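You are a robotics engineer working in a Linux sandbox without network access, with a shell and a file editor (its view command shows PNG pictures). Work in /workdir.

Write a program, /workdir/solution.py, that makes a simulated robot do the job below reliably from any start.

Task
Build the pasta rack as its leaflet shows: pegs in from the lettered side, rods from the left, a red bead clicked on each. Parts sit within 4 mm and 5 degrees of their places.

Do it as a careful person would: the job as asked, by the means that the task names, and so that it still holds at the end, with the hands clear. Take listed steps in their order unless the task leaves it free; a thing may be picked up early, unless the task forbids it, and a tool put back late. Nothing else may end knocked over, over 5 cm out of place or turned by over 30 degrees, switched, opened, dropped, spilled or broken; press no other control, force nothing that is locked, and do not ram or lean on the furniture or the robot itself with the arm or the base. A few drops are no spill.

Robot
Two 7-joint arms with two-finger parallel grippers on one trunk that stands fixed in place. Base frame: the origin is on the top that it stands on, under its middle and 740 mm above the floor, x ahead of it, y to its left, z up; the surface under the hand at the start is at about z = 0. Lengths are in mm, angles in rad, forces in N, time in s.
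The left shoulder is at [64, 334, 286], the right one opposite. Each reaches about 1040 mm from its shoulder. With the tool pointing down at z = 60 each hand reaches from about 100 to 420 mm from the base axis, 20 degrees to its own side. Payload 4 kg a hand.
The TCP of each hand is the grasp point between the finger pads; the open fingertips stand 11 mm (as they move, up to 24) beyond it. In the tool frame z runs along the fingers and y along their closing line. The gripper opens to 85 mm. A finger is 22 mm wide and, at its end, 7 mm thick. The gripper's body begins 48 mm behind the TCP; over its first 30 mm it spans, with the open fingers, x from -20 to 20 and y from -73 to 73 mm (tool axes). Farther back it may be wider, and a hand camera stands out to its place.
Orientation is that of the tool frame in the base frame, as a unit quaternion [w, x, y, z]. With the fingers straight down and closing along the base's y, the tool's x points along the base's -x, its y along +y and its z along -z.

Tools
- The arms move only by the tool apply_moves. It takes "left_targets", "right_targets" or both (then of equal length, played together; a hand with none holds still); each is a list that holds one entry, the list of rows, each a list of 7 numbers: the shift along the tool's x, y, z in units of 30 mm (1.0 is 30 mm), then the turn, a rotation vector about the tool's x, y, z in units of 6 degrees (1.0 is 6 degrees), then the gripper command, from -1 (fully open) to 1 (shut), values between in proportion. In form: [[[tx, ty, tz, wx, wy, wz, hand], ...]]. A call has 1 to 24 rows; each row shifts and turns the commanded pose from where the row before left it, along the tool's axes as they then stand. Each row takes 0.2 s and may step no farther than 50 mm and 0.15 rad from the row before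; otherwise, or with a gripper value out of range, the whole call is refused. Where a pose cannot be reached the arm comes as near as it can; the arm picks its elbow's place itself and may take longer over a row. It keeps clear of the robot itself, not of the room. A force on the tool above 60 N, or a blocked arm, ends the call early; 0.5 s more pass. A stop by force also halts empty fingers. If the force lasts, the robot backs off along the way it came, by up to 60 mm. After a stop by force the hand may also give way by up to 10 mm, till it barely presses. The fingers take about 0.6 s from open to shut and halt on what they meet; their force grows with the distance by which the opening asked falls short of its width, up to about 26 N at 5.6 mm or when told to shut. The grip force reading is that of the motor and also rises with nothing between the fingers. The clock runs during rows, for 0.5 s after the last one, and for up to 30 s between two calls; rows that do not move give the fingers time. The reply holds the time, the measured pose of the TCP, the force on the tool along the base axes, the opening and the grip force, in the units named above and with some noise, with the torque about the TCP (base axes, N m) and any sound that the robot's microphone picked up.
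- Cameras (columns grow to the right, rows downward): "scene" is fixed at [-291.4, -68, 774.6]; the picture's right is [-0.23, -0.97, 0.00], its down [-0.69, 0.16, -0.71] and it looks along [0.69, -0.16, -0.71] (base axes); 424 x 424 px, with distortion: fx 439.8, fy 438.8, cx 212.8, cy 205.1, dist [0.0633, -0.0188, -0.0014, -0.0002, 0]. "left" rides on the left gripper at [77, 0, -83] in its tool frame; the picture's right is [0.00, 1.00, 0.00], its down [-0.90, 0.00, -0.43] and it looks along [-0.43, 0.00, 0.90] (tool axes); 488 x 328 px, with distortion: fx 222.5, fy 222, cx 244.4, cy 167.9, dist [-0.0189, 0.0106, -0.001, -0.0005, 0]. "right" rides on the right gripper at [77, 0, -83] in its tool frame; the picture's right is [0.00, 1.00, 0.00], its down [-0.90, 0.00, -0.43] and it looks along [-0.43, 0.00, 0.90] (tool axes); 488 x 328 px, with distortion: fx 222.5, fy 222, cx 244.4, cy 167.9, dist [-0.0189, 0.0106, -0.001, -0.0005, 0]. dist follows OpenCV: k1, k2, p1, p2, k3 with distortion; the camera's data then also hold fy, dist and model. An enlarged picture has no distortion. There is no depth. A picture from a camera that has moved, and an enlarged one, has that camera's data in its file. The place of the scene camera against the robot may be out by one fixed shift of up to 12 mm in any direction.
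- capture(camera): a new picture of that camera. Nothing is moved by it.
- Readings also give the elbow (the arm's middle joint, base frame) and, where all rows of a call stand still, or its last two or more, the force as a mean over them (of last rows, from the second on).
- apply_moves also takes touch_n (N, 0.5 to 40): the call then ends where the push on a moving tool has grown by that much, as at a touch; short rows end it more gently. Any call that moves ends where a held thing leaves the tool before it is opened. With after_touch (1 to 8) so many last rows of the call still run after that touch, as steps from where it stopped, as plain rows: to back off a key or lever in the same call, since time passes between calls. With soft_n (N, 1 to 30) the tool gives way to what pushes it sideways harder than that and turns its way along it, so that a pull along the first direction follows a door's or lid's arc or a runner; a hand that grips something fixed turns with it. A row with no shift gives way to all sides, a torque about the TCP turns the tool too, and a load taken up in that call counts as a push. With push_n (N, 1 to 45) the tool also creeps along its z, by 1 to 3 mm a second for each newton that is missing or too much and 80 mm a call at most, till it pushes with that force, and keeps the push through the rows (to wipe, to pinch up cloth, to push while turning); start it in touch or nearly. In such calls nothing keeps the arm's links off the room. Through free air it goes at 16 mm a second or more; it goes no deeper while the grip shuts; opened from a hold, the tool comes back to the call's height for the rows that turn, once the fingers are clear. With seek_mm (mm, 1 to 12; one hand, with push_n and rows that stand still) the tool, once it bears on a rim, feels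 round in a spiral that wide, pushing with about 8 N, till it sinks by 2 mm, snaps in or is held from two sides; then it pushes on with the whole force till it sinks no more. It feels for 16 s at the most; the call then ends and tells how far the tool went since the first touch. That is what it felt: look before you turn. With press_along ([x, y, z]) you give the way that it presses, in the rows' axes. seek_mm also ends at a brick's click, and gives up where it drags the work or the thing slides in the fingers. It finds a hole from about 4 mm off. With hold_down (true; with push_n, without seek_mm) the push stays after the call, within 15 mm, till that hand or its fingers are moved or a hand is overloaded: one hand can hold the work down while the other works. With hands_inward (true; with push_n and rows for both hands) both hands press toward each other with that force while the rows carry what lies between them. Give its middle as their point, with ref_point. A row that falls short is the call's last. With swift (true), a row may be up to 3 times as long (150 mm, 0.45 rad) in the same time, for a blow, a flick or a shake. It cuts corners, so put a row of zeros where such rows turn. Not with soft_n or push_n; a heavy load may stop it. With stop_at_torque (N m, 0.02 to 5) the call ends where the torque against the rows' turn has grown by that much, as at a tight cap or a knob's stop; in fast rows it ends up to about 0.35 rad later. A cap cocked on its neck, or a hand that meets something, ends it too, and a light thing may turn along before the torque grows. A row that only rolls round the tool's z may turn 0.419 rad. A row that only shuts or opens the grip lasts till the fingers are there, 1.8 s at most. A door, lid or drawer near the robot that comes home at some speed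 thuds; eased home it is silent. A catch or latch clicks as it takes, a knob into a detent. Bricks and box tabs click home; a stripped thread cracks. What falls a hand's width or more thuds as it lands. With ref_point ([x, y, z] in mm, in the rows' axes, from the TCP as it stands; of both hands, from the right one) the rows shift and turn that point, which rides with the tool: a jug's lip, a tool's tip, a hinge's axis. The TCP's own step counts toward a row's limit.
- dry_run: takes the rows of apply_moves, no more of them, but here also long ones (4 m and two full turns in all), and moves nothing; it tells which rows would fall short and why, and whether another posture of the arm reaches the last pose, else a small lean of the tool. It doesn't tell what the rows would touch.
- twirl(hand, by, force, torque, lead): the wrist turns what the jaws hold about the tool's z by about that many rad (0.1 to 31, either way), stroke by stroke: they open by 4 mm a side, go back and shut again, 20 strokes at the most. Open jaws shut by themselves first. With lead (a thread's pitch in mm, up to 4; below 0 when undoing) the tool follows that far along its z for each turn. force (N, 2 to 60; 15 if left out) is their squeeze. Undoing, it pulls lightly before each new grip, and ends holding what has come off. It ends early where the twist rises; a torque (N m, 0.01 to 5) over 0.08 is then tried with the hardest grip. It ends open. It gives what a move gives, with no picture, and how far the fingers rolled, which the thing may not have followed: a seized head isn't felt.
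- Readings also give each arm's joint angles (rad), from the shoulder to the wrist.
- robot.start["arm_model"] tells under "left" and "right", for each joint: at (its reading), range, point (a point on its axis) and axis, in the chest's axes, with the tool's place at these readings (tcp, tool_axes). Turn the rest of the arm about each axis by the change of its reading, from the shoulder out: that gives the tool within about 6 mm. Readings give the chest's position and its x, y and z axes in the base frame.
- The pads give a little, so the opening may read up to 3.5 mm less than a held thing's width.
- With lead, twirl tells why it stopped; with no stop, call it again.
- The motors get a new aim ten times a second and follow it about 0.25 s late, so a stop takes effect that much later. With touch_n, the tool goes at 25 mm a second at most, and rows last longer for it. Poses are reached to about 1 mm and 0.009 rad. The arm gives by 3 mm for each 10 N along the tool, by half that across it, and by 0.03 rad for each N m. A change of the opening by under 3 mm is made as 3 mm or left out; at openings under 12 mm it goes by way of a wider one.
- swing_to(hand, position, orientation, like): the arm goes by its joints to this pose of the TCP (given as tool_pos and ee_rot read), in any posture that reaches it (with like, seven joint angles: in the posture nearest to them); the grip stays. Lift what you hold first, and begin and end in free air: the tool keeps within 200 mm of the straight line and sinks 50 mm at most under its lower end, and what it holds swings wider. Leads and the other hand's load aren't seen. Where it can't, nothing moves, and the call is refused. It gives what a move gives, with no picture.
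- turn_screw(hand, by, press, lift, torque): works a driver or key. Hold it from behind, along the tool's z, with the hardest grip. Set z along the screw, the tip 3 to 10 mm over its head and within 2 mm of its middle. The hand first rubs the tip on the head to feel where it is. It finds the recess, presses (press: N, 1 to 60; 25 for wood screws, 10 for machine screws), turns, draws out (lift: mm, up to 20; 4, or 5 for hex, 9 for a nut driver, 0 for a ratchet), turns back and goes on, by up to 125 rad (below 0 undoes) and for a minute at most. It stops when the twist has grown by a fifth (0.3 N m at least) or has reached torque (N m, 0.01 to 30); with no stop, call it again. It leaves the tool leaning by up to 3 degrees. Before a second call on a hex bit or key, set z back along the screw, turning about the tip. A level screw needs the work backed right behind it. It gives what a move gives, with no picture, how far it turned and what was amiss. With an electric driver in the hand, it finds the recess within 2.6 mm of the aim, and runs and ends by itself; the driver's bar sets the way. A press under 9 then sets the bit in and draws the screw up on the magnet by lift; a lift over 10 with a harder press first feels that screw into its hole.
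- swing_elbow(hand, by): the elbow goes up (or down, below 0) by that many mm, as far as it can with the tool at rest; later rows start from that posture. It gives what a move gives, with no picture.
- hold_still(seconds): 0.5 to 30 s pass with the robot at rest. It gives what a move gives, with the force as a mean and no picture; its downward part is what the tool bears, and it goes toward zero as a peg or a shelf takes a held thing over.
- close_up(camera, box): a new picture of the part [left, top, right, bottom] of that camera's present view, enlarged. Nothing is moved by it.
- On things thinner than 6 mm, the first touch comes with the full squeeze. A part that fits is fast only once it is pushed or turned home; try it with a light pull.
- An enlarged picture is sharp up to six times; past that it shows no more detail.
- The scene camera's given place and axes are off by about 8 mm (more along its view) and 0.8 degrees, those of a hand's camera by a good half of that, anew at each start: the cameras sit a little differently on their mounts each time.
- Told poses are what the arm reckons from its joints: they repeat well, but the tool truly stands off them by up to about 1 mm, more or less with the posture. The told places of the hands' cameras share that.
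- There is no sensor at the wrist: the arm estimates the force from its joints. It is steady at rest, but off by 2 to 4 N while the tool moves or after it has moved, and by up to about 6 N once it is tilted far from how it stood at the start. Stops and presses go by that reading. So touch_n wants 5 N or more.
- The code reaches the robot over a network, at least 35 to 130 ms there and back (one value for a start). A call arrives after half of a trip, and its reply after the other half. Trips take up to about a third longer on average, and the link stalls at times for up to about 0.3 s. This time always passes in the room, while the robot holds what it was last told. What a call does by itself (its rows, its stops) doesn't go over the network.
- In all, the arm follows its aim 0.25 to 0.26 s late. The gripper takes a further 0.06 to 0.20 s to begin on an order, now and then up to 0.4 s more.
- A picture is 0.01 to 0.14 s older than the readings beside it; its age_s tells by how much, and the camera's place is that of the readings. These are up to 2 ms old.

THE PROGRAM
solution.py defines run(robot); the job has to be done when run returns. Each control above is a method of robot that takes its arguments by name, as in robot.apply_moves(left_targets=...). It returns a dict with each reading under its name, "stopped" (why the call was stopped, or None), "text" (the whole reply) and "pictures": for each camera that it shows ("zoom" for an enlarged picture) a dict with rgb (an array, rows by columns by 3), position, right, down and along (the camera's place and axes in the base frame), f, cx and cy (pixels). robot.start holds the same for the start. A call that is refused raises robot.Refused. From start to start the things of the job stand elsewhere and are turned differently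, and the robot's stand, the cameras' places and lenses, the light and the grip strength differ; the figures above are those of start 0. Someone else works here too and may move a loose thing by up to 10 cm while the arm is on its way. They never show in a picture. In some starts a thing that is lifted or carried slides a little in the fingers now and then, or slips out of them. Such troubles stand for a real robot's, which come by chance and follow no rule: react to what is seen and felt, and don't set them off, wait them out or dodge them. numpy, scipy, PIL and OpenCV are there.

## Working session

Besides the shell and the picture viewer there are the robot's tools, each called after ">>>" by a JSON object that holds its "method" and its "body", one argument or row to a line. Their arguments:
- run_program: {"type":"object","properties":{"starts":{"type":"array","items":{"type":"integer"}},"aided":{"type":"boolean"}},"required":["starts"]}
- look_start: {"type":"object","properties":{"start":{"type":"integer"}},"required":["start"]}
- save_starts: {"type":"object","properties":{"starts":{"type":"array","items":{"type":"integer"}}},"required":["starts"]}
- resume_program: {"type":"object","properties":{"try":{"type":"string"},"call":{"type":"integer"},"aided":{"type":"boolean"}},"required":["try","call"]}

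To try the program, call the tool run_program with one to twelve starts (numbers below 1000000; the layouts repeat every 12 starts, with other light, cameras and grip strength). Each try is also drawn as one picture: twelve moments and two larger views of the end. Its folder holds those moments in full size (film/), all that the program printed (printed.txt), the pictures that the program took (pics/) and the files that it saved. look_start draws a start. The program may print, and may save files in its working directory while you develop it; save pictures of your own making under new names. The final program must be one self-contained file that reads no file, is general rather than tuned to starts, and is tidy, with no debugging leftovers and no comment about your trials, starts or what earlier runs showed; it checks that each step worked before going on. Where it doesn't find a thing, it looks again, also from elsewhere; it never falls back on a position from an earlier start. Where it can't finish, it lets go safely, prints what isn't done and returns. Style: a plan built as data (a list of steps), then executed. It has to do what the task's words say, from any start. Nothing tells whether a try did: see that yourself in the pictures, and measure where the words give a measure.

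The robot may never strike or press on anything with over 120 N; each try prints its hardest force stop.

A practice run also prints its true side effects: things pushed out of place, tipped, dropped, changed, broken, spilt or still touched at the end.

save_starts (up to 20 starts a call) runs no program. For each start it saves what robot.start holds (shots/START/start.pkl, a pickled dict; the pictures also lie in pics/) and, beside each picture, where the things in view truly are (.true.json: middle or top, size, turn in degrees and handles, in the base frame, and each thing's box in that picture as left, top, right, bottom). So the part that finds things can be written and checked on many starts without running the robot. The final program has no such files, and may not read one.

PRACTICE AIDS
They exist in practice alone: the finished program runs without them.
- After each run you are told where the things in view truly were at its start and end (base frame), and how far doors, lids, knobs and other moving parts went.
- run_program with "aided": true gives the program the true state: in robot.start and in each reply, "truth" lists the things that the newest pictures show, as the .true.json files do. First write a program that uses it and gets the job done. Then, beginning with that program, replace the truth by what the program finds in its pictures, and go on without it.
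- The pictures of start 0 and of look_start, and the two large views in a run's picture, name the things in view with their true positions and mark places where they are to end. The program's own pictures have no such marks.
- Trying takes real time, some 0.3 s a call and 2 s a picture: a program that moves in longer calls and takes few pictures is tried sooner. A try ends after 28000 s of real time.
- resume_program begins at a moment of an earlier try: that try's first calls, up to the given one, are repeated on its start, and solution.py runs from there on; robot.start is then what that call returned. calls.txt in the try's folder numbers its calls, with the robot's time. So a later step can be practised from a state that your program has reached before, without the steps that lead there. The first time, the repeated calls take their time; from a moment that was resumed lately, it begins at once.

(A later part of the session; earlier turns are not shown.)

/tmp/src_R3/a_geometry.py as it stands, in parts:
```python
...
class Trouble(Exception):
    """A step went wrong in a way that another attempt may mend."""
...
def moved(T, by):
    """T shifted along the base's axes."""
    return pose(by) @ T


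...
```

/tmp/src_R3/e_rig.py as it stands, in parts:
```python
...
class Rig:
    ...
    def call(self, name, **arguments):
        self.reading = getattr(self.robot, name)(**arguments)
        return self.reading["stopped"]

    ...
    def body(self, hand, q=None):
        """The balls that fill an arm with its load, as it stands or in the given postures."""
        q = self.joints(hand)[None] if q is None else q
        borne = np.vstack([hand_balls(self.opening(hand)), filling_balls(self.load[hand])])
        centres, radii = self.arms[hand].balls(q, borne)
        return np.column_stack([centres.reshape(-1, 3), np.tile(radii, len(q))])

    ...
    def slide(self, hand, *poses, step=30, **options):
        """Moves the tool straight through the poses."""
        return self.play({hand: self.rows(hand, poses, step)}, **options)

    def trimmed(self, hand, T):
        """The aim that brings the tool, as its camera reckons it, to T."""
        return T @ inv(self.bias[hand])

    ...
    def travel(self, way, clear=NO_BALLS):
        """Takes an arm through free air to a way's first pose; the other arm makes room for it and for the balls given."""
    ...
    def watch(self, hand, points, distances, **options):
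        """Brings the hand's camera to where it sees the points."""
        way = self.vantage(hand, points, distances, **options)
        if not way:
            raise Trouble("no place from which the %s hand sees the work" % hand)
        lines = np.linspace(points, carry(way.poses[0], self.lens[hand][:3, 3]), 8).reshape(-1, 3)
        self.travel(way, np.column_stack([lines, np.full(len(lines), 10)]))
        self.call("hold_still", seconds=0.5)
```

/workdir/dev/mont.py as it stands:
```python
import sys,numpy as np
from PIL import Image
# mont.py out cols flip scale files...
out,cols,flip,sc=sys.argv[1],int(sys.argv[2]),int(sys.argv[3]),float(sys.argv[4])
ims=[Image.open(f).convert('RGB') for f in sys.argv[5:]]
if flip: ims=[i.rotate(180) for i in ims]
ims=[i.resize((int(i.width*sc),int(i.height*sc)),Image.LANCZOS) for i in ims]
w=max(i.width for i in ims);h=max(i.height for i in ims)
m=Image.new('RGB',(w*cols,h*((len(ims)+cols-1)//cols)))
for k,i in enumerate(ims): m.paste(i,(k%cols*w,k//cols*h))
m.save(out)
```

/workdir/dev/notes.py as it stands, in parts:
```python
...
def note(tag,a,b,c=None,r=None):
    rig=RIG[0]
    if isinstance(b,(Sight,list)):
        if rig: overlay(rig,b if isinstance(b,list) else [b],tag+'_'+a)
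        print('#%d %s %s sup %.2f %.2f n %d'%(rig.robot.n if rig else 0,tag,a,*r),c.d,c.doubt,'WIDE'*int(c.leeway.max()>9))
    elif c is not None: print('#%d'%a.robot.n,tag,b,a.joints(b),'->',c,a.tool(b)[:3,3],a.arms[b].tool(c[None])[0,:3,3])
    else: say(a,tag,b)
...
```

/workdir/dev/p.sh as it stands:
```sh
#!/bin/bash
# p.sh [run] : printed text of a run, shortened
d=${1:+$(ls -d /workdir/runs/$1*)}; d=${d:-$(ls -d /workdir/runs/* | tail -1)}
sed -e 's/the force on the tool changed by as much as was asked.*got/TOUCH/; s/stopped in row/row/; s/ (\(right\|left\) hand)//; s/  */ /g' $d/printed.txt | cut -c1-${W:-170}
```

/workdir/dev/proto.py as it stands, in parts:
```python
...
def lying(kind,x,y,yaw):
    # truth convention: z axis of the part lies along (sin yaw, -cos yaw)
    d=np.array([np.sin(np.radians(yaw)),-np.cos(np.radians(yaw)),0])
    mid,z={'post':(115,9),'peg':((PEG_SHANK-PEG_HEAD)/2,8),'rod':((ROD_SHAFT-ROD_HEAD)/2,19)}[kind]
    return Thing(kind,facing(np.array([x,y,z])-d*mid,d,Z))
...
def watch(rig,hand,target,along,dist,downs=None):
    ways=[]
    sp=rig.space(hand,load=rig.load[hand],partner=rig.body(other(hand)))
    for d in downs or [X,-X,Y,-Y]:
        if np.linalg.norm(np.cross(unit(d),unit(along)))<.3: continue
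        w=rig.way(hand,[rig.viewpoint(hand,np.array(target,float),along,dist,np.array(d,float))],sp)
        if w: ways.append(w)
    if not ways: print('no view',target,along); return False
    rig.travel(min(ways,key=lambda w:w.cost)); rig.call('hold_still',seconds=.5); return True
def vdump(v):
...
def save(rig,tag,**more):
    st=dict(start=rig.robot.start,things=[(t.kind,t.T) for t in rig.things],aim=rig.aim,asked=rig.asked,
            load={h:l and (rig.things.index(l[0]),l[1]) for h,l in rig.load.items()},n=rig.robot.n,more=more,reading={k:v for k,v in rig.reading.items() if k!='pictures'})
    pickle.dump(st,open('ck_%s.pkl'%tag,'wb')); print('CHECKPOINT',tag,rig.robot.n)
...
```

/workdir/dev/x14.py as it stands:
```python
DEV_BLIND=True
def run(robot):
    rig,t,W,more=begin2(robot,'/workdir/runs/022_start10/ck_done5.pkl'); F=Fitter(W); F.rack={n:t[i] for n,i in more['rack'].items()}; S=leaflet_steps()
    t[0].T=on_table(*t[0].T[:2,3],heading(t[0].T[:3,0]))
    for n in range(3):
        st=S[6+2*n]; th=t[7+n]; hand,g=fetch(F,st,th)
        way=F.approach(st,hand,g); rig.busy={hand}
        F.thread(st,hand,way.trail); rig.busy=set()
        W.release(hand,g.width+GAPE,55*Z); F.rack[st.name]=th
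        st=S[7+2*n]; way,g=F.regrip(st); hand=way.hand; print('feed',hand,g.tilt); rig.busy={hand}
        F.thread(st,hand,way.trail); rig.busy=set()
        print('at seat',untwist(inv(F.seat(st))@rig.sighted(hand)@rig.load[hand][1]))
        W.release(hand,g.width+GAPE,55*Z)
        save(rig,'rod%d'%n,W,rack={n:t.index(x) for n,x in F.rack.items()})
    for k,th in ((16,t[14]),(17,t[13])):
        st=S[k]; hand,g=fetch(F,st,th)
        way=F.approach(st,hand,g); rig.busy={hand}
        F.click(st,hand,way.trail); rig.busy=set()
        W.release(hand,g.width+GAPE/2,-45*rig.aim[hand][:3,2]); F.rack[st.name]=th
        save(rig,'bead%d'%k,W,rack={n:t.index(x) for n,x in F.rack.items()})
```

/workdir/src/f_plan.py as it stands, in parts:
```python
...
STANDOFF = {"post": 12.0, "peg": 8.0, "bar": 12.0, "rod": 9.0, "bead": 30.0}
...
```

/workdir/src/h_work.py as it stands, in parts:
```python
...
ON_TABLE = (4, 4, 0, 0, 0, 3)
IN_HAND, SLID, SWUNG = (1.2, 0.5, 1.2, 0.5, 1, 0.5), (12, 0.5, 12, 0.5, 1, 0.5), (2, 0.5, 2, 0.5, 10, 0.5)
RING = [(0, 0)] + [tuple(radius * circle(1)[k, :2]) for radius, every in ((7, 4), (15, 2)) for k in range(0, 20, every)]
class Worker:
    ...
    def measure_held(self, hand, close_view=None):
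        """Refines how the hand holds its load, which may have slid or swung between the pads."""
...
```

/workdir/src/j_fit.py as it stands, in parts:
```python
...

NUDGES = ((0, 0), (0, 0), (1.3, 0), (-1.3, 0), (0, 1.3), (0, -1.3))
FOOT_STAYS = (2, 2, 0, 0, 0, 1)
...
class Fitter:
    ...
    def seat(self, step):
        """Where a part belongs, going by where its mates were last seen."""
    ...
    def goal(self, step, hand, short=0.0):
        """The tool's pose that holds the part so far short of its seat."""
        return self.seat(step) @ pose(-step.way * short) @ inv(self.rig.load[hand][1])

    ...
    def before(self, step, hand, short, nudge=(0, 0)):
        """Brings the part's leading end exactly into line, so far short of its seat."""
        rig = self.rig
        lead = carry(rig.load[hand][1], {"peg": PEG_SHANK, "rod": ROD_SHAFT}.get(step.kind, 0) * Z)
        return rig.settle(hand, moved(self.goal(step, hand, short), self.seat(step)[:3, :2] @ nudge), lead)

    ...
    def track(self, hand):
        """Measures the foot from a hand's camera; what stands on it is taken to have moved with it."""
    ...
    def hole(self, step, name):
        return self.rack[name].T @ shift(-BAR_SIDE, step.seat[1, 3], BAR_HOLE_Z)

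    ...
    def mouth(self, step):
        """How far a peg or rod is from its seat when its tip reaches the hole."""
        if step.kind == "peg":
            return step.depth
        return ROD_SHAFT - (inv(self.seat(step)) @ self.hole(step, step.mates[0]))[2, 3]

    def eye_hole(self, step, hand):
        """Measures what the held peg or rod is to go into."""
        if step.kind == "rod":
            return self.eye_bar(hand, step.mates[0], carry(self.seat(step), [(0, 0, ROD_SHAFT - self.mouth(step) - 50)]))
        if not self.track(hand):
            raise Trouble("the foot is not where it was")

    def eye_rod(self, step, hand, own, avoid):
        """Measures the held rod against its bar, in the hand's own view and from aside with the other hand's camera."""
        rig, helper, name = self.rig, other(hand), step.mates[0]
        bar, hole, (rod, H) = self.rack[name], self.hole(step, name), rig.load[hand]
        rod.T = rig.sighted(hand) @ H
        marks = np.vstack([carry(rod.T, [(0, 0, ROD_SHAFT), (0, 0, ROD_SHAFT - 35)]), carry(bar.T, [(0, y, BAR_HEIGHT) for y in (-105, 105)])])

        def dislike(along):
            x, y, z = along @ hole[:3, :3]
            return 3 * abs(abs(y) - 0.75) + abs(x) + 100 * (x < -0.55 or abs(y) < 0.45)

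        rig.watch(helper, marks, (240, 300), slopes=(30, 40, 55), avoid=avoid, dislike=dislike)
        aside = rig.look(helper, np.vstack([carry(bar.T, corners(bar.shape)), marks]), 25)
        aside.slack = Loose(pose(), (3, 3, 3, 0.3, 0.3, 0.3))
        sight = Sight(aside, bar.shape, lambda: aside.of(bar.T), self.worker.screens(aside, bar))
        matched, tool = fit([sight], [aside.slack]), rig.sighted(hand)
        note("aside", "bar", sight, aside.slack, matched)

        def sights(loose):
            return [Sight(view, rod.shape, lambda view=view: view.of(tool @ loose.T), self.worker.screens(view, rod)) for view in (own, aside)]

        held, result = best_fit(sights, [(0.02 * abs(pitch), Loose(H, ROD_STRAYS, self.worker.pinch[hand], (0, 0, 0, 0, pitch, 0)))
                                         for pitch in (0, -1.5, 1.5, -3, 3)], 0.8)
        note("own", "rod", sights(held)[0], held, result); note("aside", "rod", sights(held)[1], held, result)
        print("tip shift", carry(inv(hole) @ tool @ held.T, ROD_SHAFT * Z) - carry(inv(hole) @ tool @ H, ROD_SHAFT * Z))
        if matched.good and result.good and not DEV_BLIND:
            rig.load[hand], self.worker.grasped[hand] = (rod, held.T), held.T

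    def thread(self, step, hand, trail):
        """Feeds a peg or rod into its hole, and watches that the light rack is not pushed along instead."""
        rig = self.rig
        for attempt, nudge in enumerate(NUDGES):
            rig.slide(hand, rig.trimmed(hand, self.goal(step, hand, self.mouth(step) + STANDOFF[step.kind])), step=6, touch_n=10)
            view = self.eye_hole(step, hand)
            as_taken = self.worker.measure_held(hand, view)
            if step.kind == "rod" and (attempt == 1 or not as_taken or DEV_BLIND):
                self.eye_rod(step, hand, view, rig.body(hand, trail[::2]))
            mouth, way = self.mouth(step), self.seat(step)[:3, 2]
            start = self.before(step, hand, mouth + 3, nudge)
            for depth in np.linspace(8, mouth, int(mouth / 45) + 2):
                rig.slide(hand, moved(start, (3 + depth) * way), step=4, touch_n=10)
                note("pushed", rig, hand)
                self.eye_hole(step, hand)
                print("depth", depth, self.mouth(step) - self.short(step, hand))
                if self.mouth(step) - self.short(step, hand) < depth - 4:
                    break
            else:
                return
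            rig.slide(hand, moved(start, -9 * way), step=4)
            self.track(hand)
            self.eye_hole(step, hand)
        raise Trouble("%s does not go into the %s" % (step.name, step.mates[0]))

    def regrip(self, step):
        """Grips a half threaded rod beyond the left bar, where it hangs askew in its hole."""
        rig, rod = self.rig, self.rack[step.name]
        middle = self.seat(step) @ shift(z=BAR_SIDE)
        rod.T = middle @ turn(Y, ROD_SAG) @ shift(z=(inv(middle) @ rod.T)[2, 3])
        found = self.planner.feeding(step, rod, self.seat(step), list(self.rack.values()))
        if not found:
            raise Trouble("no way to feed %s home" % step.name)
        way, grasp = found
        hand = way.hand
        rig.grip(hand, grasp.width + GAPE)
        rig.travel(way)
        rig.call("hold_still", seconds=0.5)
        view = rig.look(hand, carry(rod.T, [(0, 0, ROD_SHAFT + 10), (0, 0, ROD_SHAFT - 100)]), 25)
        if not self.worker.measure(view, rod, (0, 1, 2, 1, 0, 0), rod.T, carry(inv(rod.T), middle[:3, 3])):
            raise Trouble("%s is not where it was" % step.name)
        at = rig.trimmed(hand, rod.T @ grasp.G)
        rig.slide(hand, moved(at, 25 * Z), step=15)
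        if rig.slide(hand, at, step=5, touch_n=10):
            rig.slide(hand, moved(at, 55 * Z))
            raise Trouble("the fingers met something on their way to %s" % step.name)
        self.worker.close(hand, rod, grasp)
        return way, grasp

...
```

>>> {"method": "resume_program", "body": {
  "try": "022_start10",
  "call": 110
}}

```text
start 10: the program crashed; ended at 292 s after 89 calls; force stops 0; side effects: pr rod0 is still touched; picture: runs/026_start10/film.png
truly, at the start (base frame, mm): rack foot middle [283.0, 58.0, 27.0], turned -94.0 degrees; rack post middle [521.0, -237.0, 9.0], turned 92.0 degrees; cross bar middle [393.0, -183.0, 22.0], turned 2.0 degrees; locking peg middle [249.0, -380.0, 8.0], turned -95.0 degrees; rack post middle [460.0, -289.0, 9.0], turned 92.0 degrees; cross bar middle [334.0, -255.0, 22.0], turned -6.0 degrees; locking peg middle [324.0, -465.0, 8.0], turned -72.0 degrees; drying rod middle [257.0, 393.0, 19.0], turned 0.0 degrees; drying rod middle [303.0, 392.0, 19.0], turned 0.0 degrees; drying rod middle [349.0, 392.0, 19.0], turned 0.0 degrees; drying rod middle [395.0, 392.0, 19.0], turned 0.0 degrees; drying rod middle [441.0, 392.0, 19.0], turned 0.0 degrees; end bead middle [257.0, -128.0, 11.0], turned -57.0 degrees; end bead middle [88.0, -181.0, 11.0], turned -26.0 degrees; end bead middle [146.0, -208.0, 11.0], turned -114.0 degrees; end bead middle [142.0, -350.0, 11.0], turned -123.0 degrees
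truly, at the end (base frame, mm): rack foot middle [283.0, 58.0, 27.0], turned -94.0 degrees; rack post middle [291.0, 173.0, 135.0], turned 86.0 degrees; cross bar middle [275.0, -57.0, 254.0], turned -93.0 degrees; locking peg middle [249.0, -380.0, 8.0], turned -95.0 degrees; rack post middle [275.0, -57.0, 135.0], turned -93.0 degrees; cross bar middle [290.0, 173.0, 254.0], turned -93.0 degrees; locking peg middle [324.0, -465.0, 8.0], turned -72.0 degrees; drying rod middle [210.0, 342.0, 257.0], turned 178.0 degrees; drying rod middle [302.0, 392.0, 19.0], turned 0.0 degrees; drying rod middle [348.0, 392.0, 19.0], turned 0.0 degrees; drying rod middle [394.0, 392.0, 19.0], turned 0.0 degrees; drying rod middle [440.0, 391.0, 19.0], turned 0.0 degrees; end bead middle [257.0, -128.0, 11.0], turned -57.0 degrees; end bead middle [88.0, -181.0, 11.0], turned -26.0 degrees; end bead middle [146.0, -208.0, 11.0], turned -114.0 degrees; end bead middle [133.0, -302.0, 11.0], turned 43.0 degrees
-1.22 -0.37  0.37  0.01  1.25] [0.74 0.41 0.62 0.38 0.41 0.51] 
depth 83.99999999999996 79.20025161709407
#189 measure foot sup 0.90 0.82 n 443 [0.11 0.08 0.   0.   0.   0.  ] [0.12 0.25 0.   0.   0.   0.07] 
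#190 measure bar sup 0.99 0.97 n 76 [-0.16 -0.06 -0.37  0.32 -0.28 -0.07] [1.22 0.41 0.61 0.36 0.5  0.72] 
#192 measure bar sup 1.00 0.99 n 75 [ 0.    0.06 -0.33  0.32 -0.24 -0.07] [1.21 0.43 0.61 0.36 0.51 0.72] 
#192 held rod sup 0.93 0.87 n 46 [ 0.54 -0.09 -0.05  0.08  0.8  -0.05] [1.05 0.4  1.2  0.33 0.51 0.43] 
#195 aside bar sup 0.95 0.88 n 316 [-1.63 -2.95 -0.55 -0.29  0.42 -0.24] [0.79 0.74 0.56 0.16 0.18 0.19] 
#195 own rod sup 0.96 0.89 n 136 [ 0.16 -0.18  0.81 -0.06 -0.08  0.05] [1.28 0.49 0.94 0.36 0.65 0.43] 
#195 aside rod sup 0.96 0.89 n 136 [ 0.16 -0.18  0.81 -0.06 -0.08  0.05] [1.28 0.49 0.94 0.36 0.65 0.43] 
tip shift [ 0.74 -0.37 -0.4 ]
#200 pushed t=288.5 pos [221.9 342.9 269.8] F [-1.7  2.4  1.4] M [-0.04, 0.2, 0.29] open 9.6 44.8 | None | []
#201 measure bar sup 1.00 0.99 n 79 [ 4.64 -0.05 -0.17  0.43  0.41  1.46] [1.12 0.39 0.6  0.34 0.49 0.69] 
depth 8.0 0.4990139502507276
#203 measure foot sup 0.89 0.78 n 442 [-0.21 -0.12  0.    0.    0.   -0.01] [0.13 0.25 0.   0.   0.   0.07] 
#204 measure bar sup 1.00 0.99 n 73 [ 0.15 -0.   -0.54  0.17 -0.24  0.95] [1.26 0.44 0.61 0.36 0.51 0.72] 
#206 measure bar sup 0.99 0.99 n 74 [ 0.15  0.18 -0.55  0.16 -0.22  0.96] [1.23 0.44 0.61 0.37 0.51 0.73] 
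#206 held rod sup 0.89 0.81 n 45 [ 0.58 -0.05 -0.05  0.    0.86  0.  ] [1.05 0.4  1.2  0.33 0.51 0.43] 
Traceback (most recent call last):
  File "solution.py", line 1879, in run
    F.thread(st,hand,way.trail); rig.busy=set()
    ~~~~~~~~^^^^^^^^^^^^^^^^^^^
  File "solution.py", line 1639, in thread
    self.eye_rod(step, hand, view, rig.body(hand, trail[::2]))
    ~~~~~~~~~~~~^^^^^^^^^^^^^^^^^^^^^^^^^^^^^^^^^^^^^^^^^^^^^^
  File "solution.py", line 1614, in eye_rod
    rig.watch(helper, marks, (240, 300), slopes=(30, 40, 55), avoid=avoid, dislike=dislike)
    ~~~~~~~~~^^^^^^^^^^^^^^^^^^^^^^^^^^^^^^^^^^^^^^^^^^^^^^^^^^^^^^^^^^^^^^^^^^^^^^^^^^^^^^
  File "solution.py", line 1074, in watch
    raise Trouble("no place from which the %s hand sees the work" % hand)
<run_path>.Trouble: no place from which the right hand sees the work
```

```bash
cd /workdir && W=200 dev/p.sh 026 | head -120; ls runs/026*/ | grep ov_ | tr '\n' ' '
```

```text
direct rod 1 left 55 [ 10.55 -8.85 113.93] [-0.44 0.37 0.82] [ 0.63 -0.53 0.57]
#126 measure rod sup 0.98 0.93 n 130 [ 0.37 0.61 0. 0. 0. -0.49] [0.2 1.48 0. 0. 0. 0.16] 
#129 grip t=201.0 pos [256.3 405.8 31.9] F [ 0. -0.5 1.1] M [0.32, 0.04, 0.1] open 9.6 45.0 | None | []
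#131 lifted t=203.6 pos [256.9 406.2 102.5] F [-1.8 -0.7 1. ] M [0.23, 0.0, 0.03] open 9.6 45.1 | None | []
#132 held rod sup 0.90 0.55 n 48 [-0.07 -0.07 0. 0.12 -0.11 -0.08] [1.07 0.4 1.2 0.33 0.56 0.44] 
#134 refused left [-0.79 0.5 0.36 2.05 1.98 -1.03 0.62] -> [-0.98 0.42 -0.1 1.86 1. -0.05 1.23] [437.2 573. 173.6] [477.21 825. 267.49]
#136 refused left [-0.87 0.46 0.15 1.95 1.5 -0.54 0.9 ] -> [-1.03 0.41 -0.22 1.82 0.75 0.2 1.38] [506. 737.7 230.1] [452.65 820.35 263.99]
#143 measure bar sup 1.00 0.99 n 86 [-0.8 0.4 -0.5 0.2 -0.28 0.45] [1.15 0.39 0.6 0.35 0.47 0.71] 
#143 held rod sup 0.93 0.88 n 47 [ 0.41 -0.08 -0.03 0.08 0.6 -0.05] [1.05 0.39 1.2 0.33 0.51 0.43] 
#146 aside bar sup 0.96 0.93 n 332 [-1.12 -0.91 -0.01 0.01 0.26 0.13] [0.79 0.75 0.55 0.16 0.18 0.18] 
#146 own rod sup 0.96 0.78 n 121 [-0.09 -0.27 2.69 -0.15 0.21 0.11] [1.31 0.49 0.98 0.36 0.66 0.43] 
#146 aside rod sup 0.96 0.78 n 121 [-0.09 -0.27 2.69 -0.15 0.21 0.11] [1.31 0.49 0.98 0.36 0.66 0.43] 
tip shift [ 2.14 -0.87 -0.72]
#149 pushed t=230.0 pos [220.9 341.2 271.1] F [-1.2 0.2 0.5] M [0.37, 0.01, 0.21] open 9.6 44.3 | None | []
#150 measure bar sup 1.00 0.99 n 90 [-1.12 0.1 -0.56 0.2 -0.29 0.62] [1.08 0.39 0.6 0.35 0.46 0.68] 
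depth 8.0 7.599198466224436
#151 pushed t=232.9 pos [218.9 303. 271.4] F [-0.6 0. 2.8] M [0.42, 0.03, 0.05] open 9.6 44.7 | None | []
#152 measure bar sup 1.00 1.00 n 98 [ 1.71 0.04 -0.39 0.39 0.09 0.93] [0.93 0.39 0.61 0.37 0.45 0.61] 
depth 45.99999999999998 42.3880329201927
#153 pushed t=235.7 pos [215.9 264.9 271. ] F [-0.2 0.9 0.7] M [0.02, 0.1, 0.05] open 9.6 44.9 | None | []
#154 measure bar sup 0.99 0.99 n 108 [ 2.36 -0.43 -0.51 0.75 0.17 0.7 ] [0.73 0.41 0.61 0.38 0.41 0.51] 
depth 83.99999999999996 80.63911533597823
#155 pushed t=238.6 pos [213. 227.2 271.7] F [-0.6 0.8 -0.3] M [0.03, 0.23, 0.27] open 9.6 45.0 | None | []
#156 measure bar sup 0.99 0.95 n 114 [ 2.77 -0.76 -0.45 0.81 0.37 0.63] [0.51 0.48 0.63 0.41 0.37 0.4 ] 
depth 121.99999999999994 117.85192683470325
#159 measure foot sup 0.90 0.84 n 440 [ 0.26 1.14 0. 0. 0. -0.19] [0.13 0.25 0. 0. 0. 0.07] 
#160 measure bar sup 0.99 0.97 n 77 [-0.45 0.07 -0.28 0.36 -0.26 -0.48] [1.22 0.41 0.6 0.36 0.5 0.72] 
#162 measure bar sup 0.99 0.98 n 81 [-0.42 -0. -0.3 0.37 -0.28 -0.48] [1.2 0.39 0.6 0.35 0.5 0.71] 
#162 held rod sup 0.98 0.95 n 46 [ 0.5 -0.08 -0.04 0.06 0.74 -0.04] [1.05 0.39 1.2 0.33 0.51 0.43] 
#165 aside bar sup 0.96 0.88 n 292 [-2.16 -3.78 -0.48 -0.42 0.51 -0.36] [0.81 0.74 0.58 0.16 0.18 0.19] 
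#165 own rod sup 0.97 0.80 n 131 [ 1.12 0. 1.21 -0.04 -0.4 0.03] [1.35 0.49 1.06 0.36 0.67 0.43] 
#165 aside rod sup 0.97 0.80 n 131 [ 1.12 0. 1.21 -0.04 -0.4 0.03] [1.35 0.49 1.06 0.36 0.67 0.43] 
tip shift [ 1.61 -0.6 -0.54]
#168 pushed t=254.6 pos [221.2 343.4 271.3] F [1.7 1. 0.4] M [0.02, 0.18, -0.2] open 9.6 44.5 | None | []
#169 measure bar sup 0.99 0.95 n 89 [ 0.31 -0.15 -0.49 0.17 -0.31 0.87] [1.09 0.38 0.6 0.35 0.48 0.68] 
depth 8.0 5.057756678648545
#170 pushed t=257.4 pos [218.3 305.6 270.7] F [ 0.1 -0.3 0.9] M [0.1, 0.11, 0.01] open 9.6 44.7 | None | []
#171 measure bar sup 1.00 0.99 n 99 [ 2.46 -0.74 -0.58 0.65 -0.01 1.14] [0.93 0.39 0.6 0.36 0.44 0.61] 
depth 46.00000000000002 40.587845970916746
#173 measure foot sup 0.89 0.82 n 443 [-0.11 0.1 0. 0. 0. 0.01] [0.12 0.25 0. 0. 0. 0.07] 
#174 measure bar sup 1.00 0.99 n 72 [-0.07 0.15 -0.37 0.32 -0.24 0. ] [1.27 0.47 0.61 0.38 0.51 0.74] 
#176 measure bar sup 0.99 0.98 n 75 [-0.18 -0. -0.41 0.34 -0.29 0.01] [1.21 0.44 0.61 0.37 0.51 0.73] 
#176 held rod sup 0.96 0.94 n 46 [ 0.53 -0.08 -0.04 0.06 0.78 -0.04] [1.05 0.39 1.2 0.33 0.51 0.43] 
#179 aside bar sup 0.95 0.87 n 317 [-1.87 -3.09 -0.27 -0.3 0.45 -0.24] [0.79 0.74 0.56 0.16 0.18 0.18] 
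#179 own rod sup 0.95 0.88 n 131 [ 0.33 -0.16 1.39 -0.07 -0.13 0.05] [1.29 0.48 0.95 0.35 0.65 0.43] 
#179 aside rod sup 0.95 0.88 n 131 [ 0.33 -0.16 1.39 -0.07 -0.13 0.05] [1.29 0.48 0.95 0.35 0.65 0.43] 
tip shift [ 1.31 -0.6 -0.62]
#182 pushed t=268.5 pos [222. 342.2 271.7] F [-2.3 0. -1.5] M [0.1, 0.14, 0.52] open 9.6 44.5 | None | []
#183 measure bar sup 1.00 1.00 n 90 [ 0.93 -0.24 -0.5 0.13 -0.24 1.26] [1.09 0.39 0.6 0.35 0.47 0.68] 
depth 8.0 5.1985581020261264
#184 pushed t=271.3 pos [218.7 304.4 271.3] F [-0.7 0.1 1.7] M [0.32, -0.04, 0.22] open 9.6 45.5 | None | []
#185 measure bar sup 1.00 0.99 n 101 [ 0.62 -1.17 -0.63 0.31 -0.34 1.23] [0.92 0.4 0.6 0.37 0.44 0.6 ] 
depth 45.99999999999998 43.076662698044174
#186 pushed t=274.1 pos [216.1 267.1 271.7] F [-0.3 0.8 1.6] M [0.04, -0.01, 0.19] open 9.6 44.6 | None | []
#187 measure bar sup 1.00 0.99 n 107 [ 2.37 -1.22 -0.37 0.37 0.01 1.25] [0.74 0.41 0.62 0.38 0.41 0.51] 
depth 83.99999999999996 79.20025161709407
#189 measure foot sup 0.90 0.82 n 443 [0.11 0.08 0. 0. 0. 0. ] [0.12 0.25 0. 0. 0. 0.07] 
#190 measure bar sup 0.99 0.97 n 76 [-0.16 -0.06 -0.37 0.32 -0.28 -0.07] [1.22 0.41 0.61 0.36 0.5 0.72] 
#192 measure bar sup 1.00 0.99 n 75 [ 0. 0.06 -0.33 0.32 -0.24 -0.07] [1.21 0.43 0.61 0.36 0.51 0.72] 
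#192 held rod sup 0.93 0.87 n 46 [ 0.54 -0.09 -0.05 0.08 0.8 -0.05] [1.05 0.4 1.2 0.33 0.51 0.43] 
#195 aside bar sup 0.95 0.88 n 316 [-1.63 -2.95 -0.55 -0.29 0.42 -0.24] [0.79 0.74 0.56 0.16 0.18 0.19] 
#195 own rod sup 0.96 0.89 n 136 [ 0.16 -0.18 0.81 -0.06 -0.08 0.05] [1.28 0.49 0.94 0.36 0.65 0.43] 
#195 aside rod sup 0.96 0.89 n 136 [ 0.16 -0.18 0.81 -0.06 -0.08 0.05] [1.28 0.49 0.94 0.36 0.65 0.43] 
tip shift [ 0.74 -0.37 -0.4 ]
#200 pushed t=288.5 pos [221.9 342.9 269.8] F [-1.7 2.4 1.4] M [-0.04, 0.2, 0.29] open 9.6 44.8 | None | []
#201 measure bar sup 1.00 0.99 n 79 [ 4.64 -0.05 -0.17 0.43 0.41 1.46] [1.12 0.39 0.6 0.34 0.49 0.69] 
depth 8.0 0.4990139502507276
#203 measure foot sup 0.89 0.78 n 442 [-0.21 -0.12 0. 0. 0. -0.01] [0.13 0.25 0. 0. 0. 0.07] 
#204 measure bar sup 1.00 0.99 n 73 [ 0.15 -0. -0.54 0.17 -0.24 0.95] [1.26 0.44 0.61 0.36 0.51 0.72] 
#206 measure bar sup 0.99 0.99 n 74 [ 0.15 0.18 -0.55 0.16 -0.22 0.96] [1.23 0.44 0.61 0.37 0.51 0.73] 
#206 held rod sup 0.89 0.81 n 45 [ 0.58 -0.05 -0.05 0. 0.86 0. ] [1.05 0.4 1.2 0.33 0.51 0.43] 
Traceback (most recent call last):
 File "solution.py", line 1879, in run
 F.thread(st,hand,way.trail); rig.busy=set()
 ~~~~~~~~^^^^^^^^^^^^^^^^^^^
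 File "solution.py", line 1639, in thread
 self.eye_rod(step, hand, view, rig.body(hand, trail[::2]))
 ~~~~~~~~~~~~^^^^^^^^^^^^^^^^^^^^^^^^^^^^^^^^^^^^^^^^^^^^^^
 File "solution.py", line 1614, in eye_rod
 rig.watch(helper, marks, (240, 300), slopes=(30, 40, 55), avoid=avoid, dislike=dislike)
 ~~~~~~~~~^^^^^^^^^^^^^^^^^^^^^^^^^^^^^^^^^^^^^^^^^^^^^^^^^^^^^^^^^^^^^^^^^^^^^^^^^^^^^^
 File "solution.py", line 1074, in watch
 raise Trouble("no place from which the %s hand sees the work" % hand)
<run_path>.Trouble: no place from which the right hand sees the work
ov_126_measure_rod.png ov_132_held_rod.png ov_143_held_rod.png ov_143_measure_bar.png ov_146_aside_bar.png ov_146_aside_rod.png ov_146_own_rod.png ov_150_measure_bar.png ov_152_measure_bar.png ov_154_measure_bar.png ov_156_measure_bar.png ov_159_measure_foot.png ov_160_measure_bar.png ov_162_held_rod.png ov_162_measure_bar.png ov_165_aside_bar.png ov_165_aside_rod.png ov_165_own_rod.png ov_169_measure_bar.png ov_171_measure_bar.png ov_173_measure_foot.png ov_174_measure_bar.png ov_176_held_rod.png ov_176_measure_bar.png ov_179_aside_bar.png ov_179_aside_rod.png ov_179_own_rod.png ov_183_measure_bar.png ov_185_measure_bar.png ov_187_measure_bar.png ov_189_measure_foot.png ov_190_measure_bar.png ov_192_held_rod.png ov_192_measure_bar.png ov_195_aside_bar.png ov_195_aside_rod.png ov_195_own_rod.png ov_201_measure_bar.png ov_203_measure_foot.png ov_204_measure_bar.png ov_206_held_rod.png ov_206_measure_bar.png 
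```

```bash
cd /workdir/runs/026_start10 && python3 ../../dev/mont.py /tmp/m.png 2 0 0.7 ov_132_held_rod.png ov_143_measure_bar.png ov_143_held_rod.png ov_146_aside_rod.png ov_156_measure_bar.png ov_201_measure_bar.png
```

```text
(no output)
```

View /tmp/m.png

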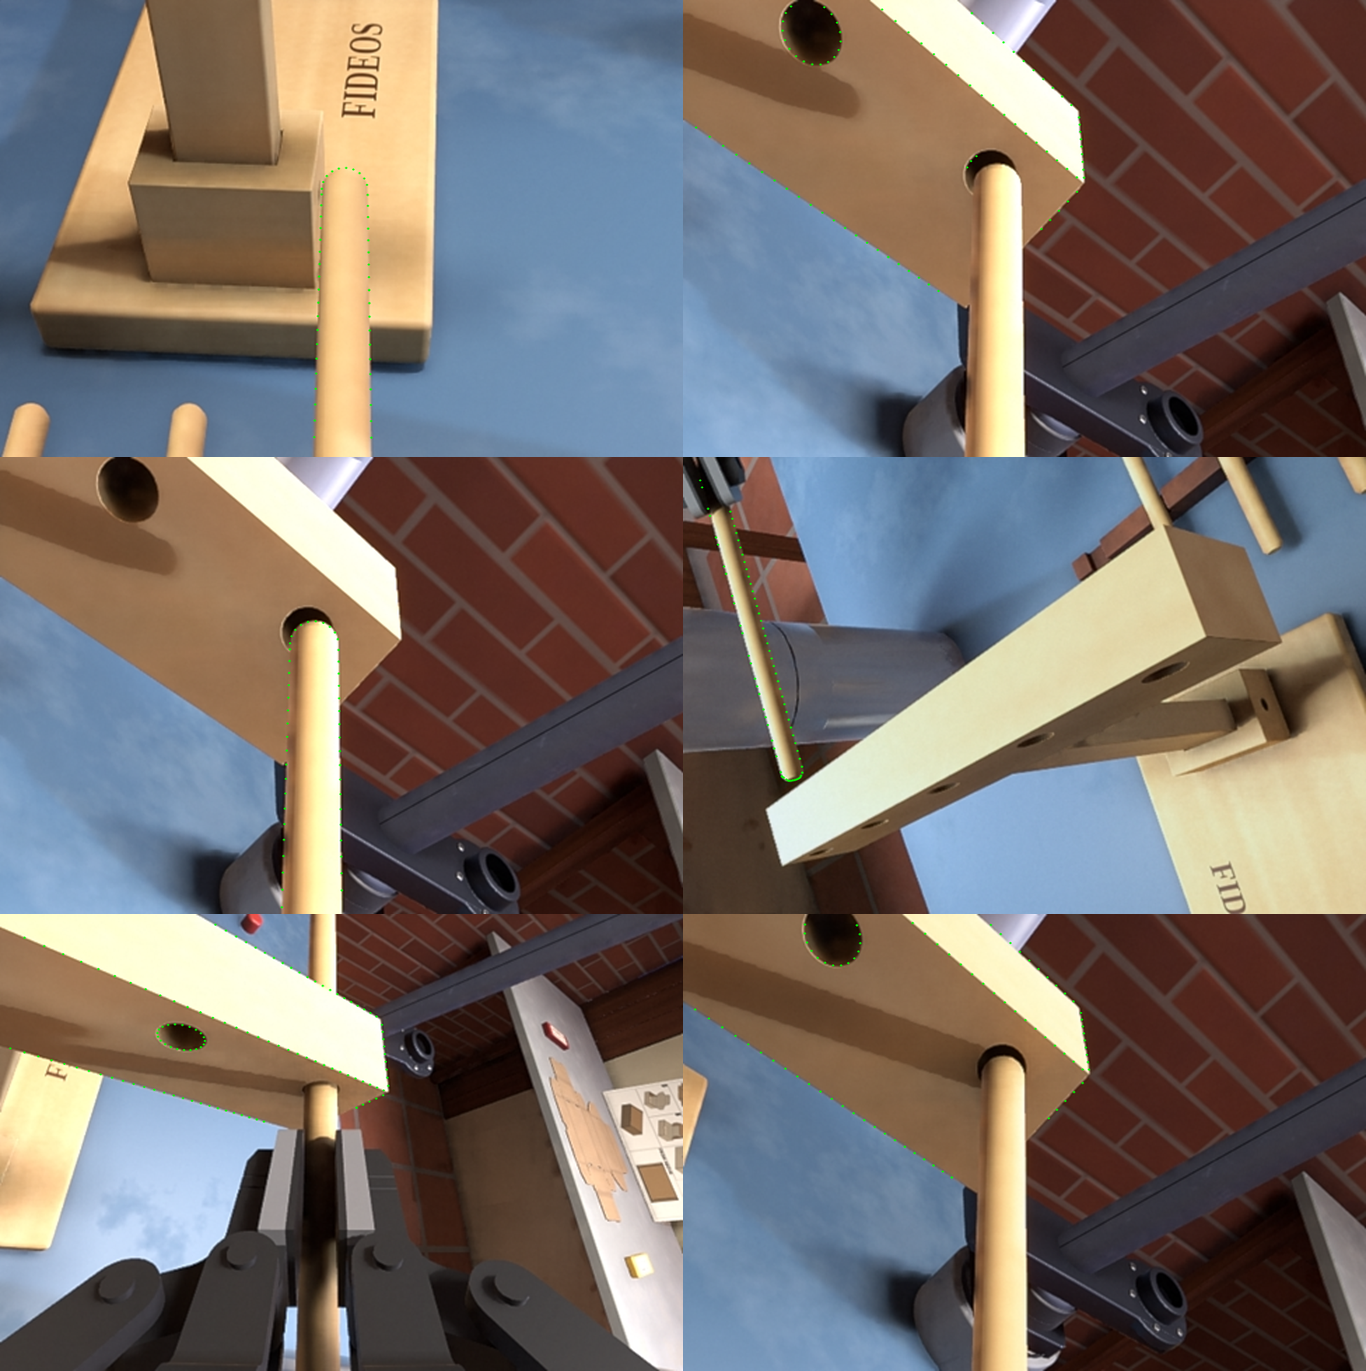

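```bash
cd /workdir/runs/026_start10 && python3 - <<'E'
from PIL import Image
a=Image.open('ov_126_measure_rod.png'); b=Image.open('ov_146_aside_rod.png').crop((60,380,260,520)).resize((600,420),Image.LANCZOS); c=Image.open('ov_143_held_rod.png').crop((350,180,550,320)).resize((600,420),Image.LANCZOS)
m=Image.new('RGB',(1576,840)); m.paste(a,(0,0)); m.paste(b,(976,0)); m.paste(c,(976,420)); m.save('/tmp/m.png')
E
```

```text
(no output)
```

View /tmp/m.png

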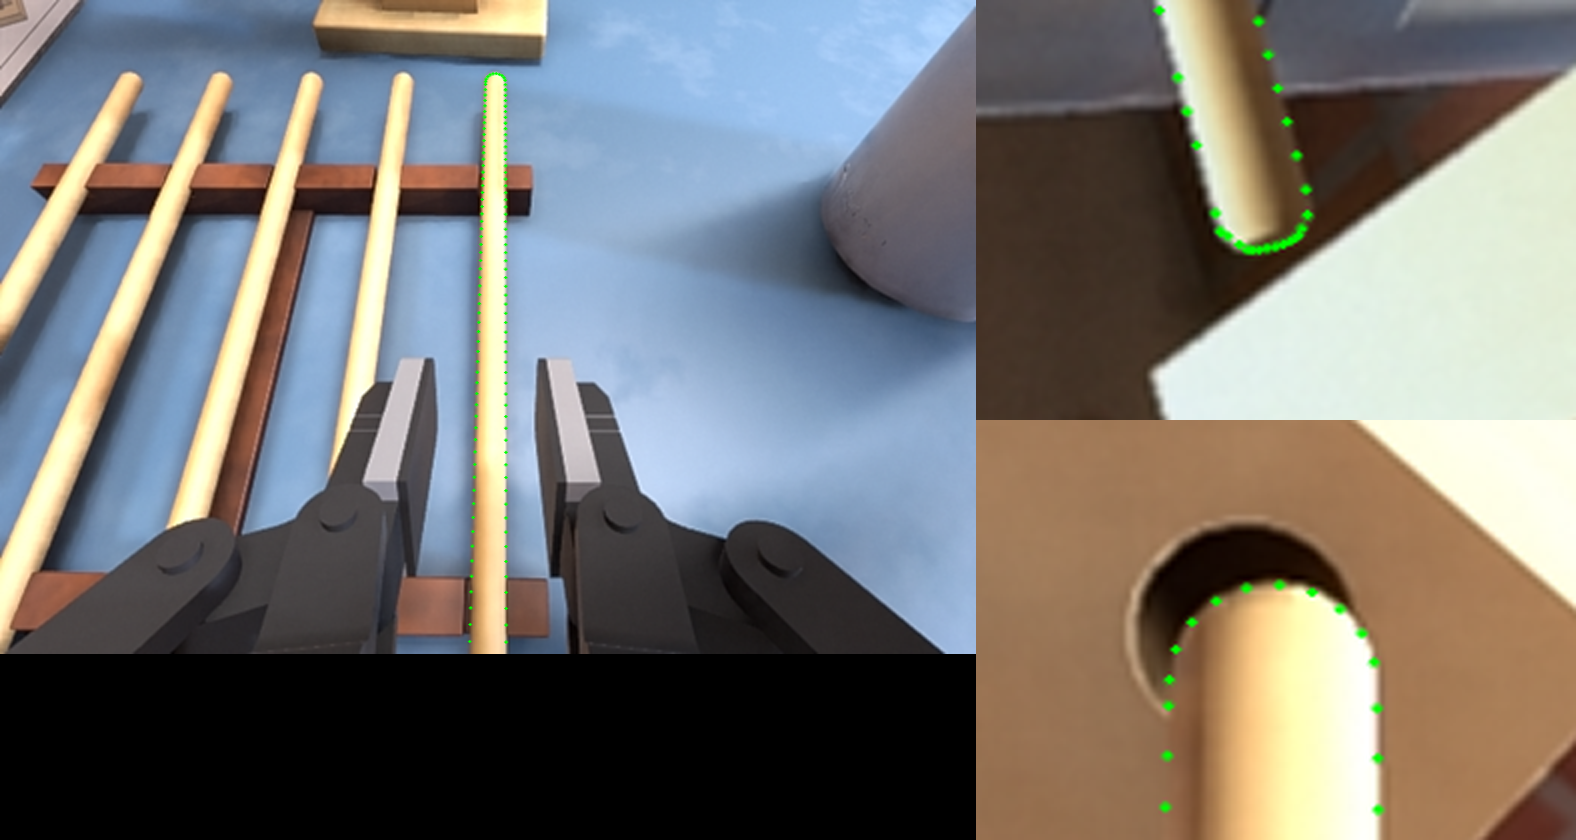

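```bash
cd /workdir && python3 - <<'E'
def sub(f,a,b,n=1):
    s=open(f).read(); assert s.count(a)>=1,(f,a); open(f,'w').write(s.replace(a,b,n))
f='src/j_fit.py'
s=open(f).read(); a=s.index('    def thread(self'); b=s.index('    def regrip')
s=s[:a]+'''    def advance(self, step, hand, start):
        """Pushes a peg or rod in from 3 mm before its hole, and tells whether it went in or pushed the rack along."""
        way, stride, inside = self.seat(step)[:3, 2], 15, -3
        for _ in range(7):
            start = moved(start, stride * way)
            self.rig.slide(hand, start, step=4, touch_n=10)
            note("pushed", self.rig, hand)
            self.eye_hole(step, hand)
            short = self.short(step, hand)
            print("inside", inside + stride, self.mouth(step) - short, short)
            if self.mouth(step) - short < inside + stride - 6.5:
                return False
            if short < 1.5 or stride < 8:
                return short < 4
            stride, inside = min(short, 42), self.mouth(step) - short
        return False

    def thread(self, step, hand, trail):
        """Feeds a peg or rod into its hole. The rack is too light for the arm to feel a miss, so the camera watches."""
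        rig = self.rig
        for attempt, nudge in enumerate(NUDGES):
            rig.slide(hand, rig.trimmed(hand, self.goal(step, hand, self.mouth(step) + STANDOFF[step.kind])), step=6, touch_n=10)
            view = self.eye_hole(step, hand)
            as_taken = self.worker.measure_held(hand, view)
            if step.kind == "rod" and (attempt == 1 or not as_taken):
                self.eye_rod(step, hand, view, rig.body(hand, trail[::2]))
            start = self.before(step, hand, self.mouth(step) + 3, nudge)
            if self.advance(step, hand, start):
                return
            rig.slide(hand, moved(start, -9 * self.seat(step)[:3, 2]), step=4)
            self.track(hand)
            self.eye_hole(step, hand)
        raise Trouble("%s does not go into the %s" % (step.name, step.mates[0]))

'''+s[b:]
s=s.replace(" and not DEV_BLIND","")
s=s.replace('''        rig.watch(helper, marks, (240, 300), slopes=(30, 40, 55), avoid=avoid, dislike=dislike)
''','''        if not rig.watch(helper, marks, (240, 300), slopes=(30, 40, 55), avoid=avoid, dislike=dislike):
            return
''')
s=s.replace('NUDGES = ((0, 0), (0, 0), (1.3, 0), (-1.3, 0), (0, 1.3), (0, -1.3))','NUDGES = ((0, 0), (0, 0), (1.5, 0), (-1.5, 0), (0, 1.5), (0, -1.5))')
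open(f,'w').write(s)
sub('src/e_rig.py','''"""Brings the hand's camera to where it sees the points."""''','''"""Brings the hand's camera to where it sees the points, and tells whether there is such a place."""''')
sub('src/e_rig.py','''            raise Trouble("no place from which the %s hand sees the work" % hand)
''','''            return False
''')
sub('src/e_rig.py','''        self.travel(way, np.column_stack([lines, np.full(len(lines), 10)]))
        self.call("hold_still", seconds=0.5)
''','''        self.travel(way, np.column_stack([lines, np.full(len(lines), 10)]))
        self.call("hold_still", seconds=0.5)
        return True
''')
sub('src/h_work.py','(1.2, 0.5, 1.2, 0.5, 1, 0.5), (12','(1.2, 0.5, 1.2, 0.5, 0.5, 0.5), (12')
E
sed -i 's/(ROD_SHAFT,0)/(ROD_SHAFT,0)/; s/,19)}\[kind\]/,18.5)}[kind]/' dev/proto.py; dev/build.sh dev/proto.py dev/notes.py dev/x8.py dev/x14.py
```

```text
(no output)
```

>>> {"method": "resume_program", "body": {
  "try": "022_start10",
  "call": 110
}}

```text
start 10: the program crashed; ended at 380 s after 150 calls; force stops 0; side effects: none; picture: runs/027_start10/film.png
truly, at the start (base frame, mm): rack foot middle [283.0, 58.0, 27.0], turned -94.0 degrees; rack post middle [521.0, -237.0, 9.0], turned 92.0 degrees; cross bar middle [393.0, -183.0, 22.0], turned 2.0 degrees; locking peg middle [249.0, -380.0, 8.0], turned -95.0 degrees; rack post middle [460.0, -289.0, 9.0], turned 92.0 degrees; cross bar middle [334.0, -255.0, 22.0], turned -6.0 degrees; locking peg middle [324.0, -465.0, 8.0], turned -72.0 degrees; drying rod middle [257.0, 393.0, 19.0], turned 0.0 degrees; drying rod middle [303.0, 392.0, 19.0], turned 0.0 degrees; drying rod middle [349.0, 392.0, 19.0], turned 0.0 degrees; drying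 rod middle [395.0, 392.0, 19.0], turned 0.0 degrees; drying rod middle [441.0, 392.0, 19.0], turned 0.0 degrees; end bead middle [257.0, -128.0, 11.0], turned -57.0 degrees; end bead middle [88.0, -181.0, 11.0], turned -26.0 degrees; end bead middle [146.0, -208.0, 11.0], turned -114.0 degrees; end bead middle [142.0, -350.0, 11.0], turned -123.0 degrees
truly, at the end (base frame, mm): rack foot middle [279.0, 56.0, 27.0], turned -92.0 degrees; rack post middle [282.0, 171.0, 135.0], turned 88.0 degrees; cross bar middle [275.0, -59.0, 254.0], turned -92.0 degrees; locking peg middle [249.0, -380.0, 8.0], turned -95.0 degrees; rack post middle [275.0, -59.0, 135.0], turned -92.0 degrees; cross bar middle [282.0, 171.0, 254.0], turned -92.0 degrees; locking peg middle [324.0, -465.0, 8.0], turned -72.0 degrees; drying rod middle [191.0, 64.0, 262.0], turned 178.0 degrees; drying rod middle [235.0, 61.0, 262.0], turned 178.0 degrees; drying rod middle [279.0, 59.0, 262.0], turned 178.0 degrees; drying rod middle [394.0, 392.0, 19.0], turned 0.0 degrees; drying rod middle [440.0, 391.0, 19.0], turned 0.0 degrees; end bead middle [257.0, -128.0, 11.0], turned -57.0 degrees; end bead middle [88.0, -181.0, 11.0], turned -26.0 degrees; end bead middle [146.0, -208.0, 11.0], turned -114.0 degrees; end bead middle [133.0, -302.0, 11.0], turned 43.0 degrees
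shed t=345.8 pos [290.6 287.2 275.3] F [-1.1 -0.7  0.4] M [0.16, 0.1, 0.24] open 9.6 44.9 | None | []
#243 measure bar sup 0.98 0.93 n 270 [ 4.8  -7.07 -0.59 -0.08  0.33  1.56] [0.37 0.31 0.28 0.24 0.36 0.31] 
inside 54.307245799333515 50.56125927857485 71.43874072142515
#244 pushed t=348.9 pos [289.8 245.6 275.9] F [-1.5  1.  -1. ] M [0.28, 0.09, 0.11] open 9.6 44.8 | None | []
#245 measure bar sup 0.96 0.78 n 266 [ 5.43 -7.22 -0.1   0.19  0.3   1.68] [0.29 0.35 0.29 0.25 0.35 0.24] WIDE
inside 92.56125927857485 91.26867162496126 30.731328375038714
#246 pushed t=351.9 pos [288.2 213.9 275.3] F [-1.9  0.4  1.2] M [0.12, 0.09, 0.3] open 9.6 44.8 | None | []
#247 measure bar sup 0.96 0.77 n 246 [ 5.1  -7.45 -0.03  0.04  0.3   1.75] [0.23 0.43 0.34 0.29 0.37 0.2 ] WIDE
inside 121.99999999999997 123.41121403635931 -1.4112140363593113
#254 measure rod sup 0.95 0.91 n 59 [ 0.    0.27 -2.13  0.11  0.   -0.  ] [0.   0.46 0.56 0.39 0.   0.  ] 
#257 grip t=366.6 pos [281.4 131.6 280.6] F [-1.8 -0.7  1.9] M [0.32, -0.02, 0.26] open 10.0 44.4 | None | []
feed left 42
#259 measure bar sup 0.96 0.95 n 300 [ 1.45 -0.3  -0.15 -0.06 -0.28  1.67] [0.2  0.43 0.25 0.29 0.35 0.22] 
#259 held rod sup 0.93 0.90 n 33 [ 0.12 -0.11  0.02  0.06  0.01 -0.05] [0.57 0.36 1.18 0.46 0.49 0.47] 
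#262 pushed t=374.8 pos [276.6  14.  278.8] F [0.2 0.7 0.6] M [0.0, 0.08, 0.13] open 10.0 44.6 | None | []
#263 measure bar sup 0.97 0.94 n 294 [ 5.01 -0.24  0.04 -0.07  0.41  1.6 ] [0.18 0.5  0.25 0.31 0.34 0.21] 
inside 12 7.86848922232835 33.11528018955016
#264 pushed t=377.5 pos [275.2 -18.9 278.7] F [-0.5  0.9 -0.1] M [0.0, 0.05, 0.17] open 10.0 44.5 | None | []
#265 measure bar sup 0.97 0.91 n 280 [5.92 0.03 0.17 0.06 0.56 1.8 ] [0.12 0.62 0.26 0.37 0.35 0.14] 
inside 40.98376941187851 40.92607578808739 -0.866474286925893
at seat [-0.23 -0.07  0.87 -0.11 -0.14 -0.05]
CHECKPOINT rod2 267
Traceback (most recent call last):
  File "solution.py", line 1898, in run
    st=S[k]; hand,g=fetch(F,st,th)
                    ~~~~~^^^^^^^^^
  File "solution.py", line 1859, in fetch
    pick,T,grasp,spot=P.staging(step,F.seat(step),thing,rack,[site(foot.T)],hands); print('staging',pick.hand,grasp.tilt,untwist(spot))
    ^^^^^^^^^^^^^^^^^
TypeError: cannot unpack non-iterable NoneType object
```

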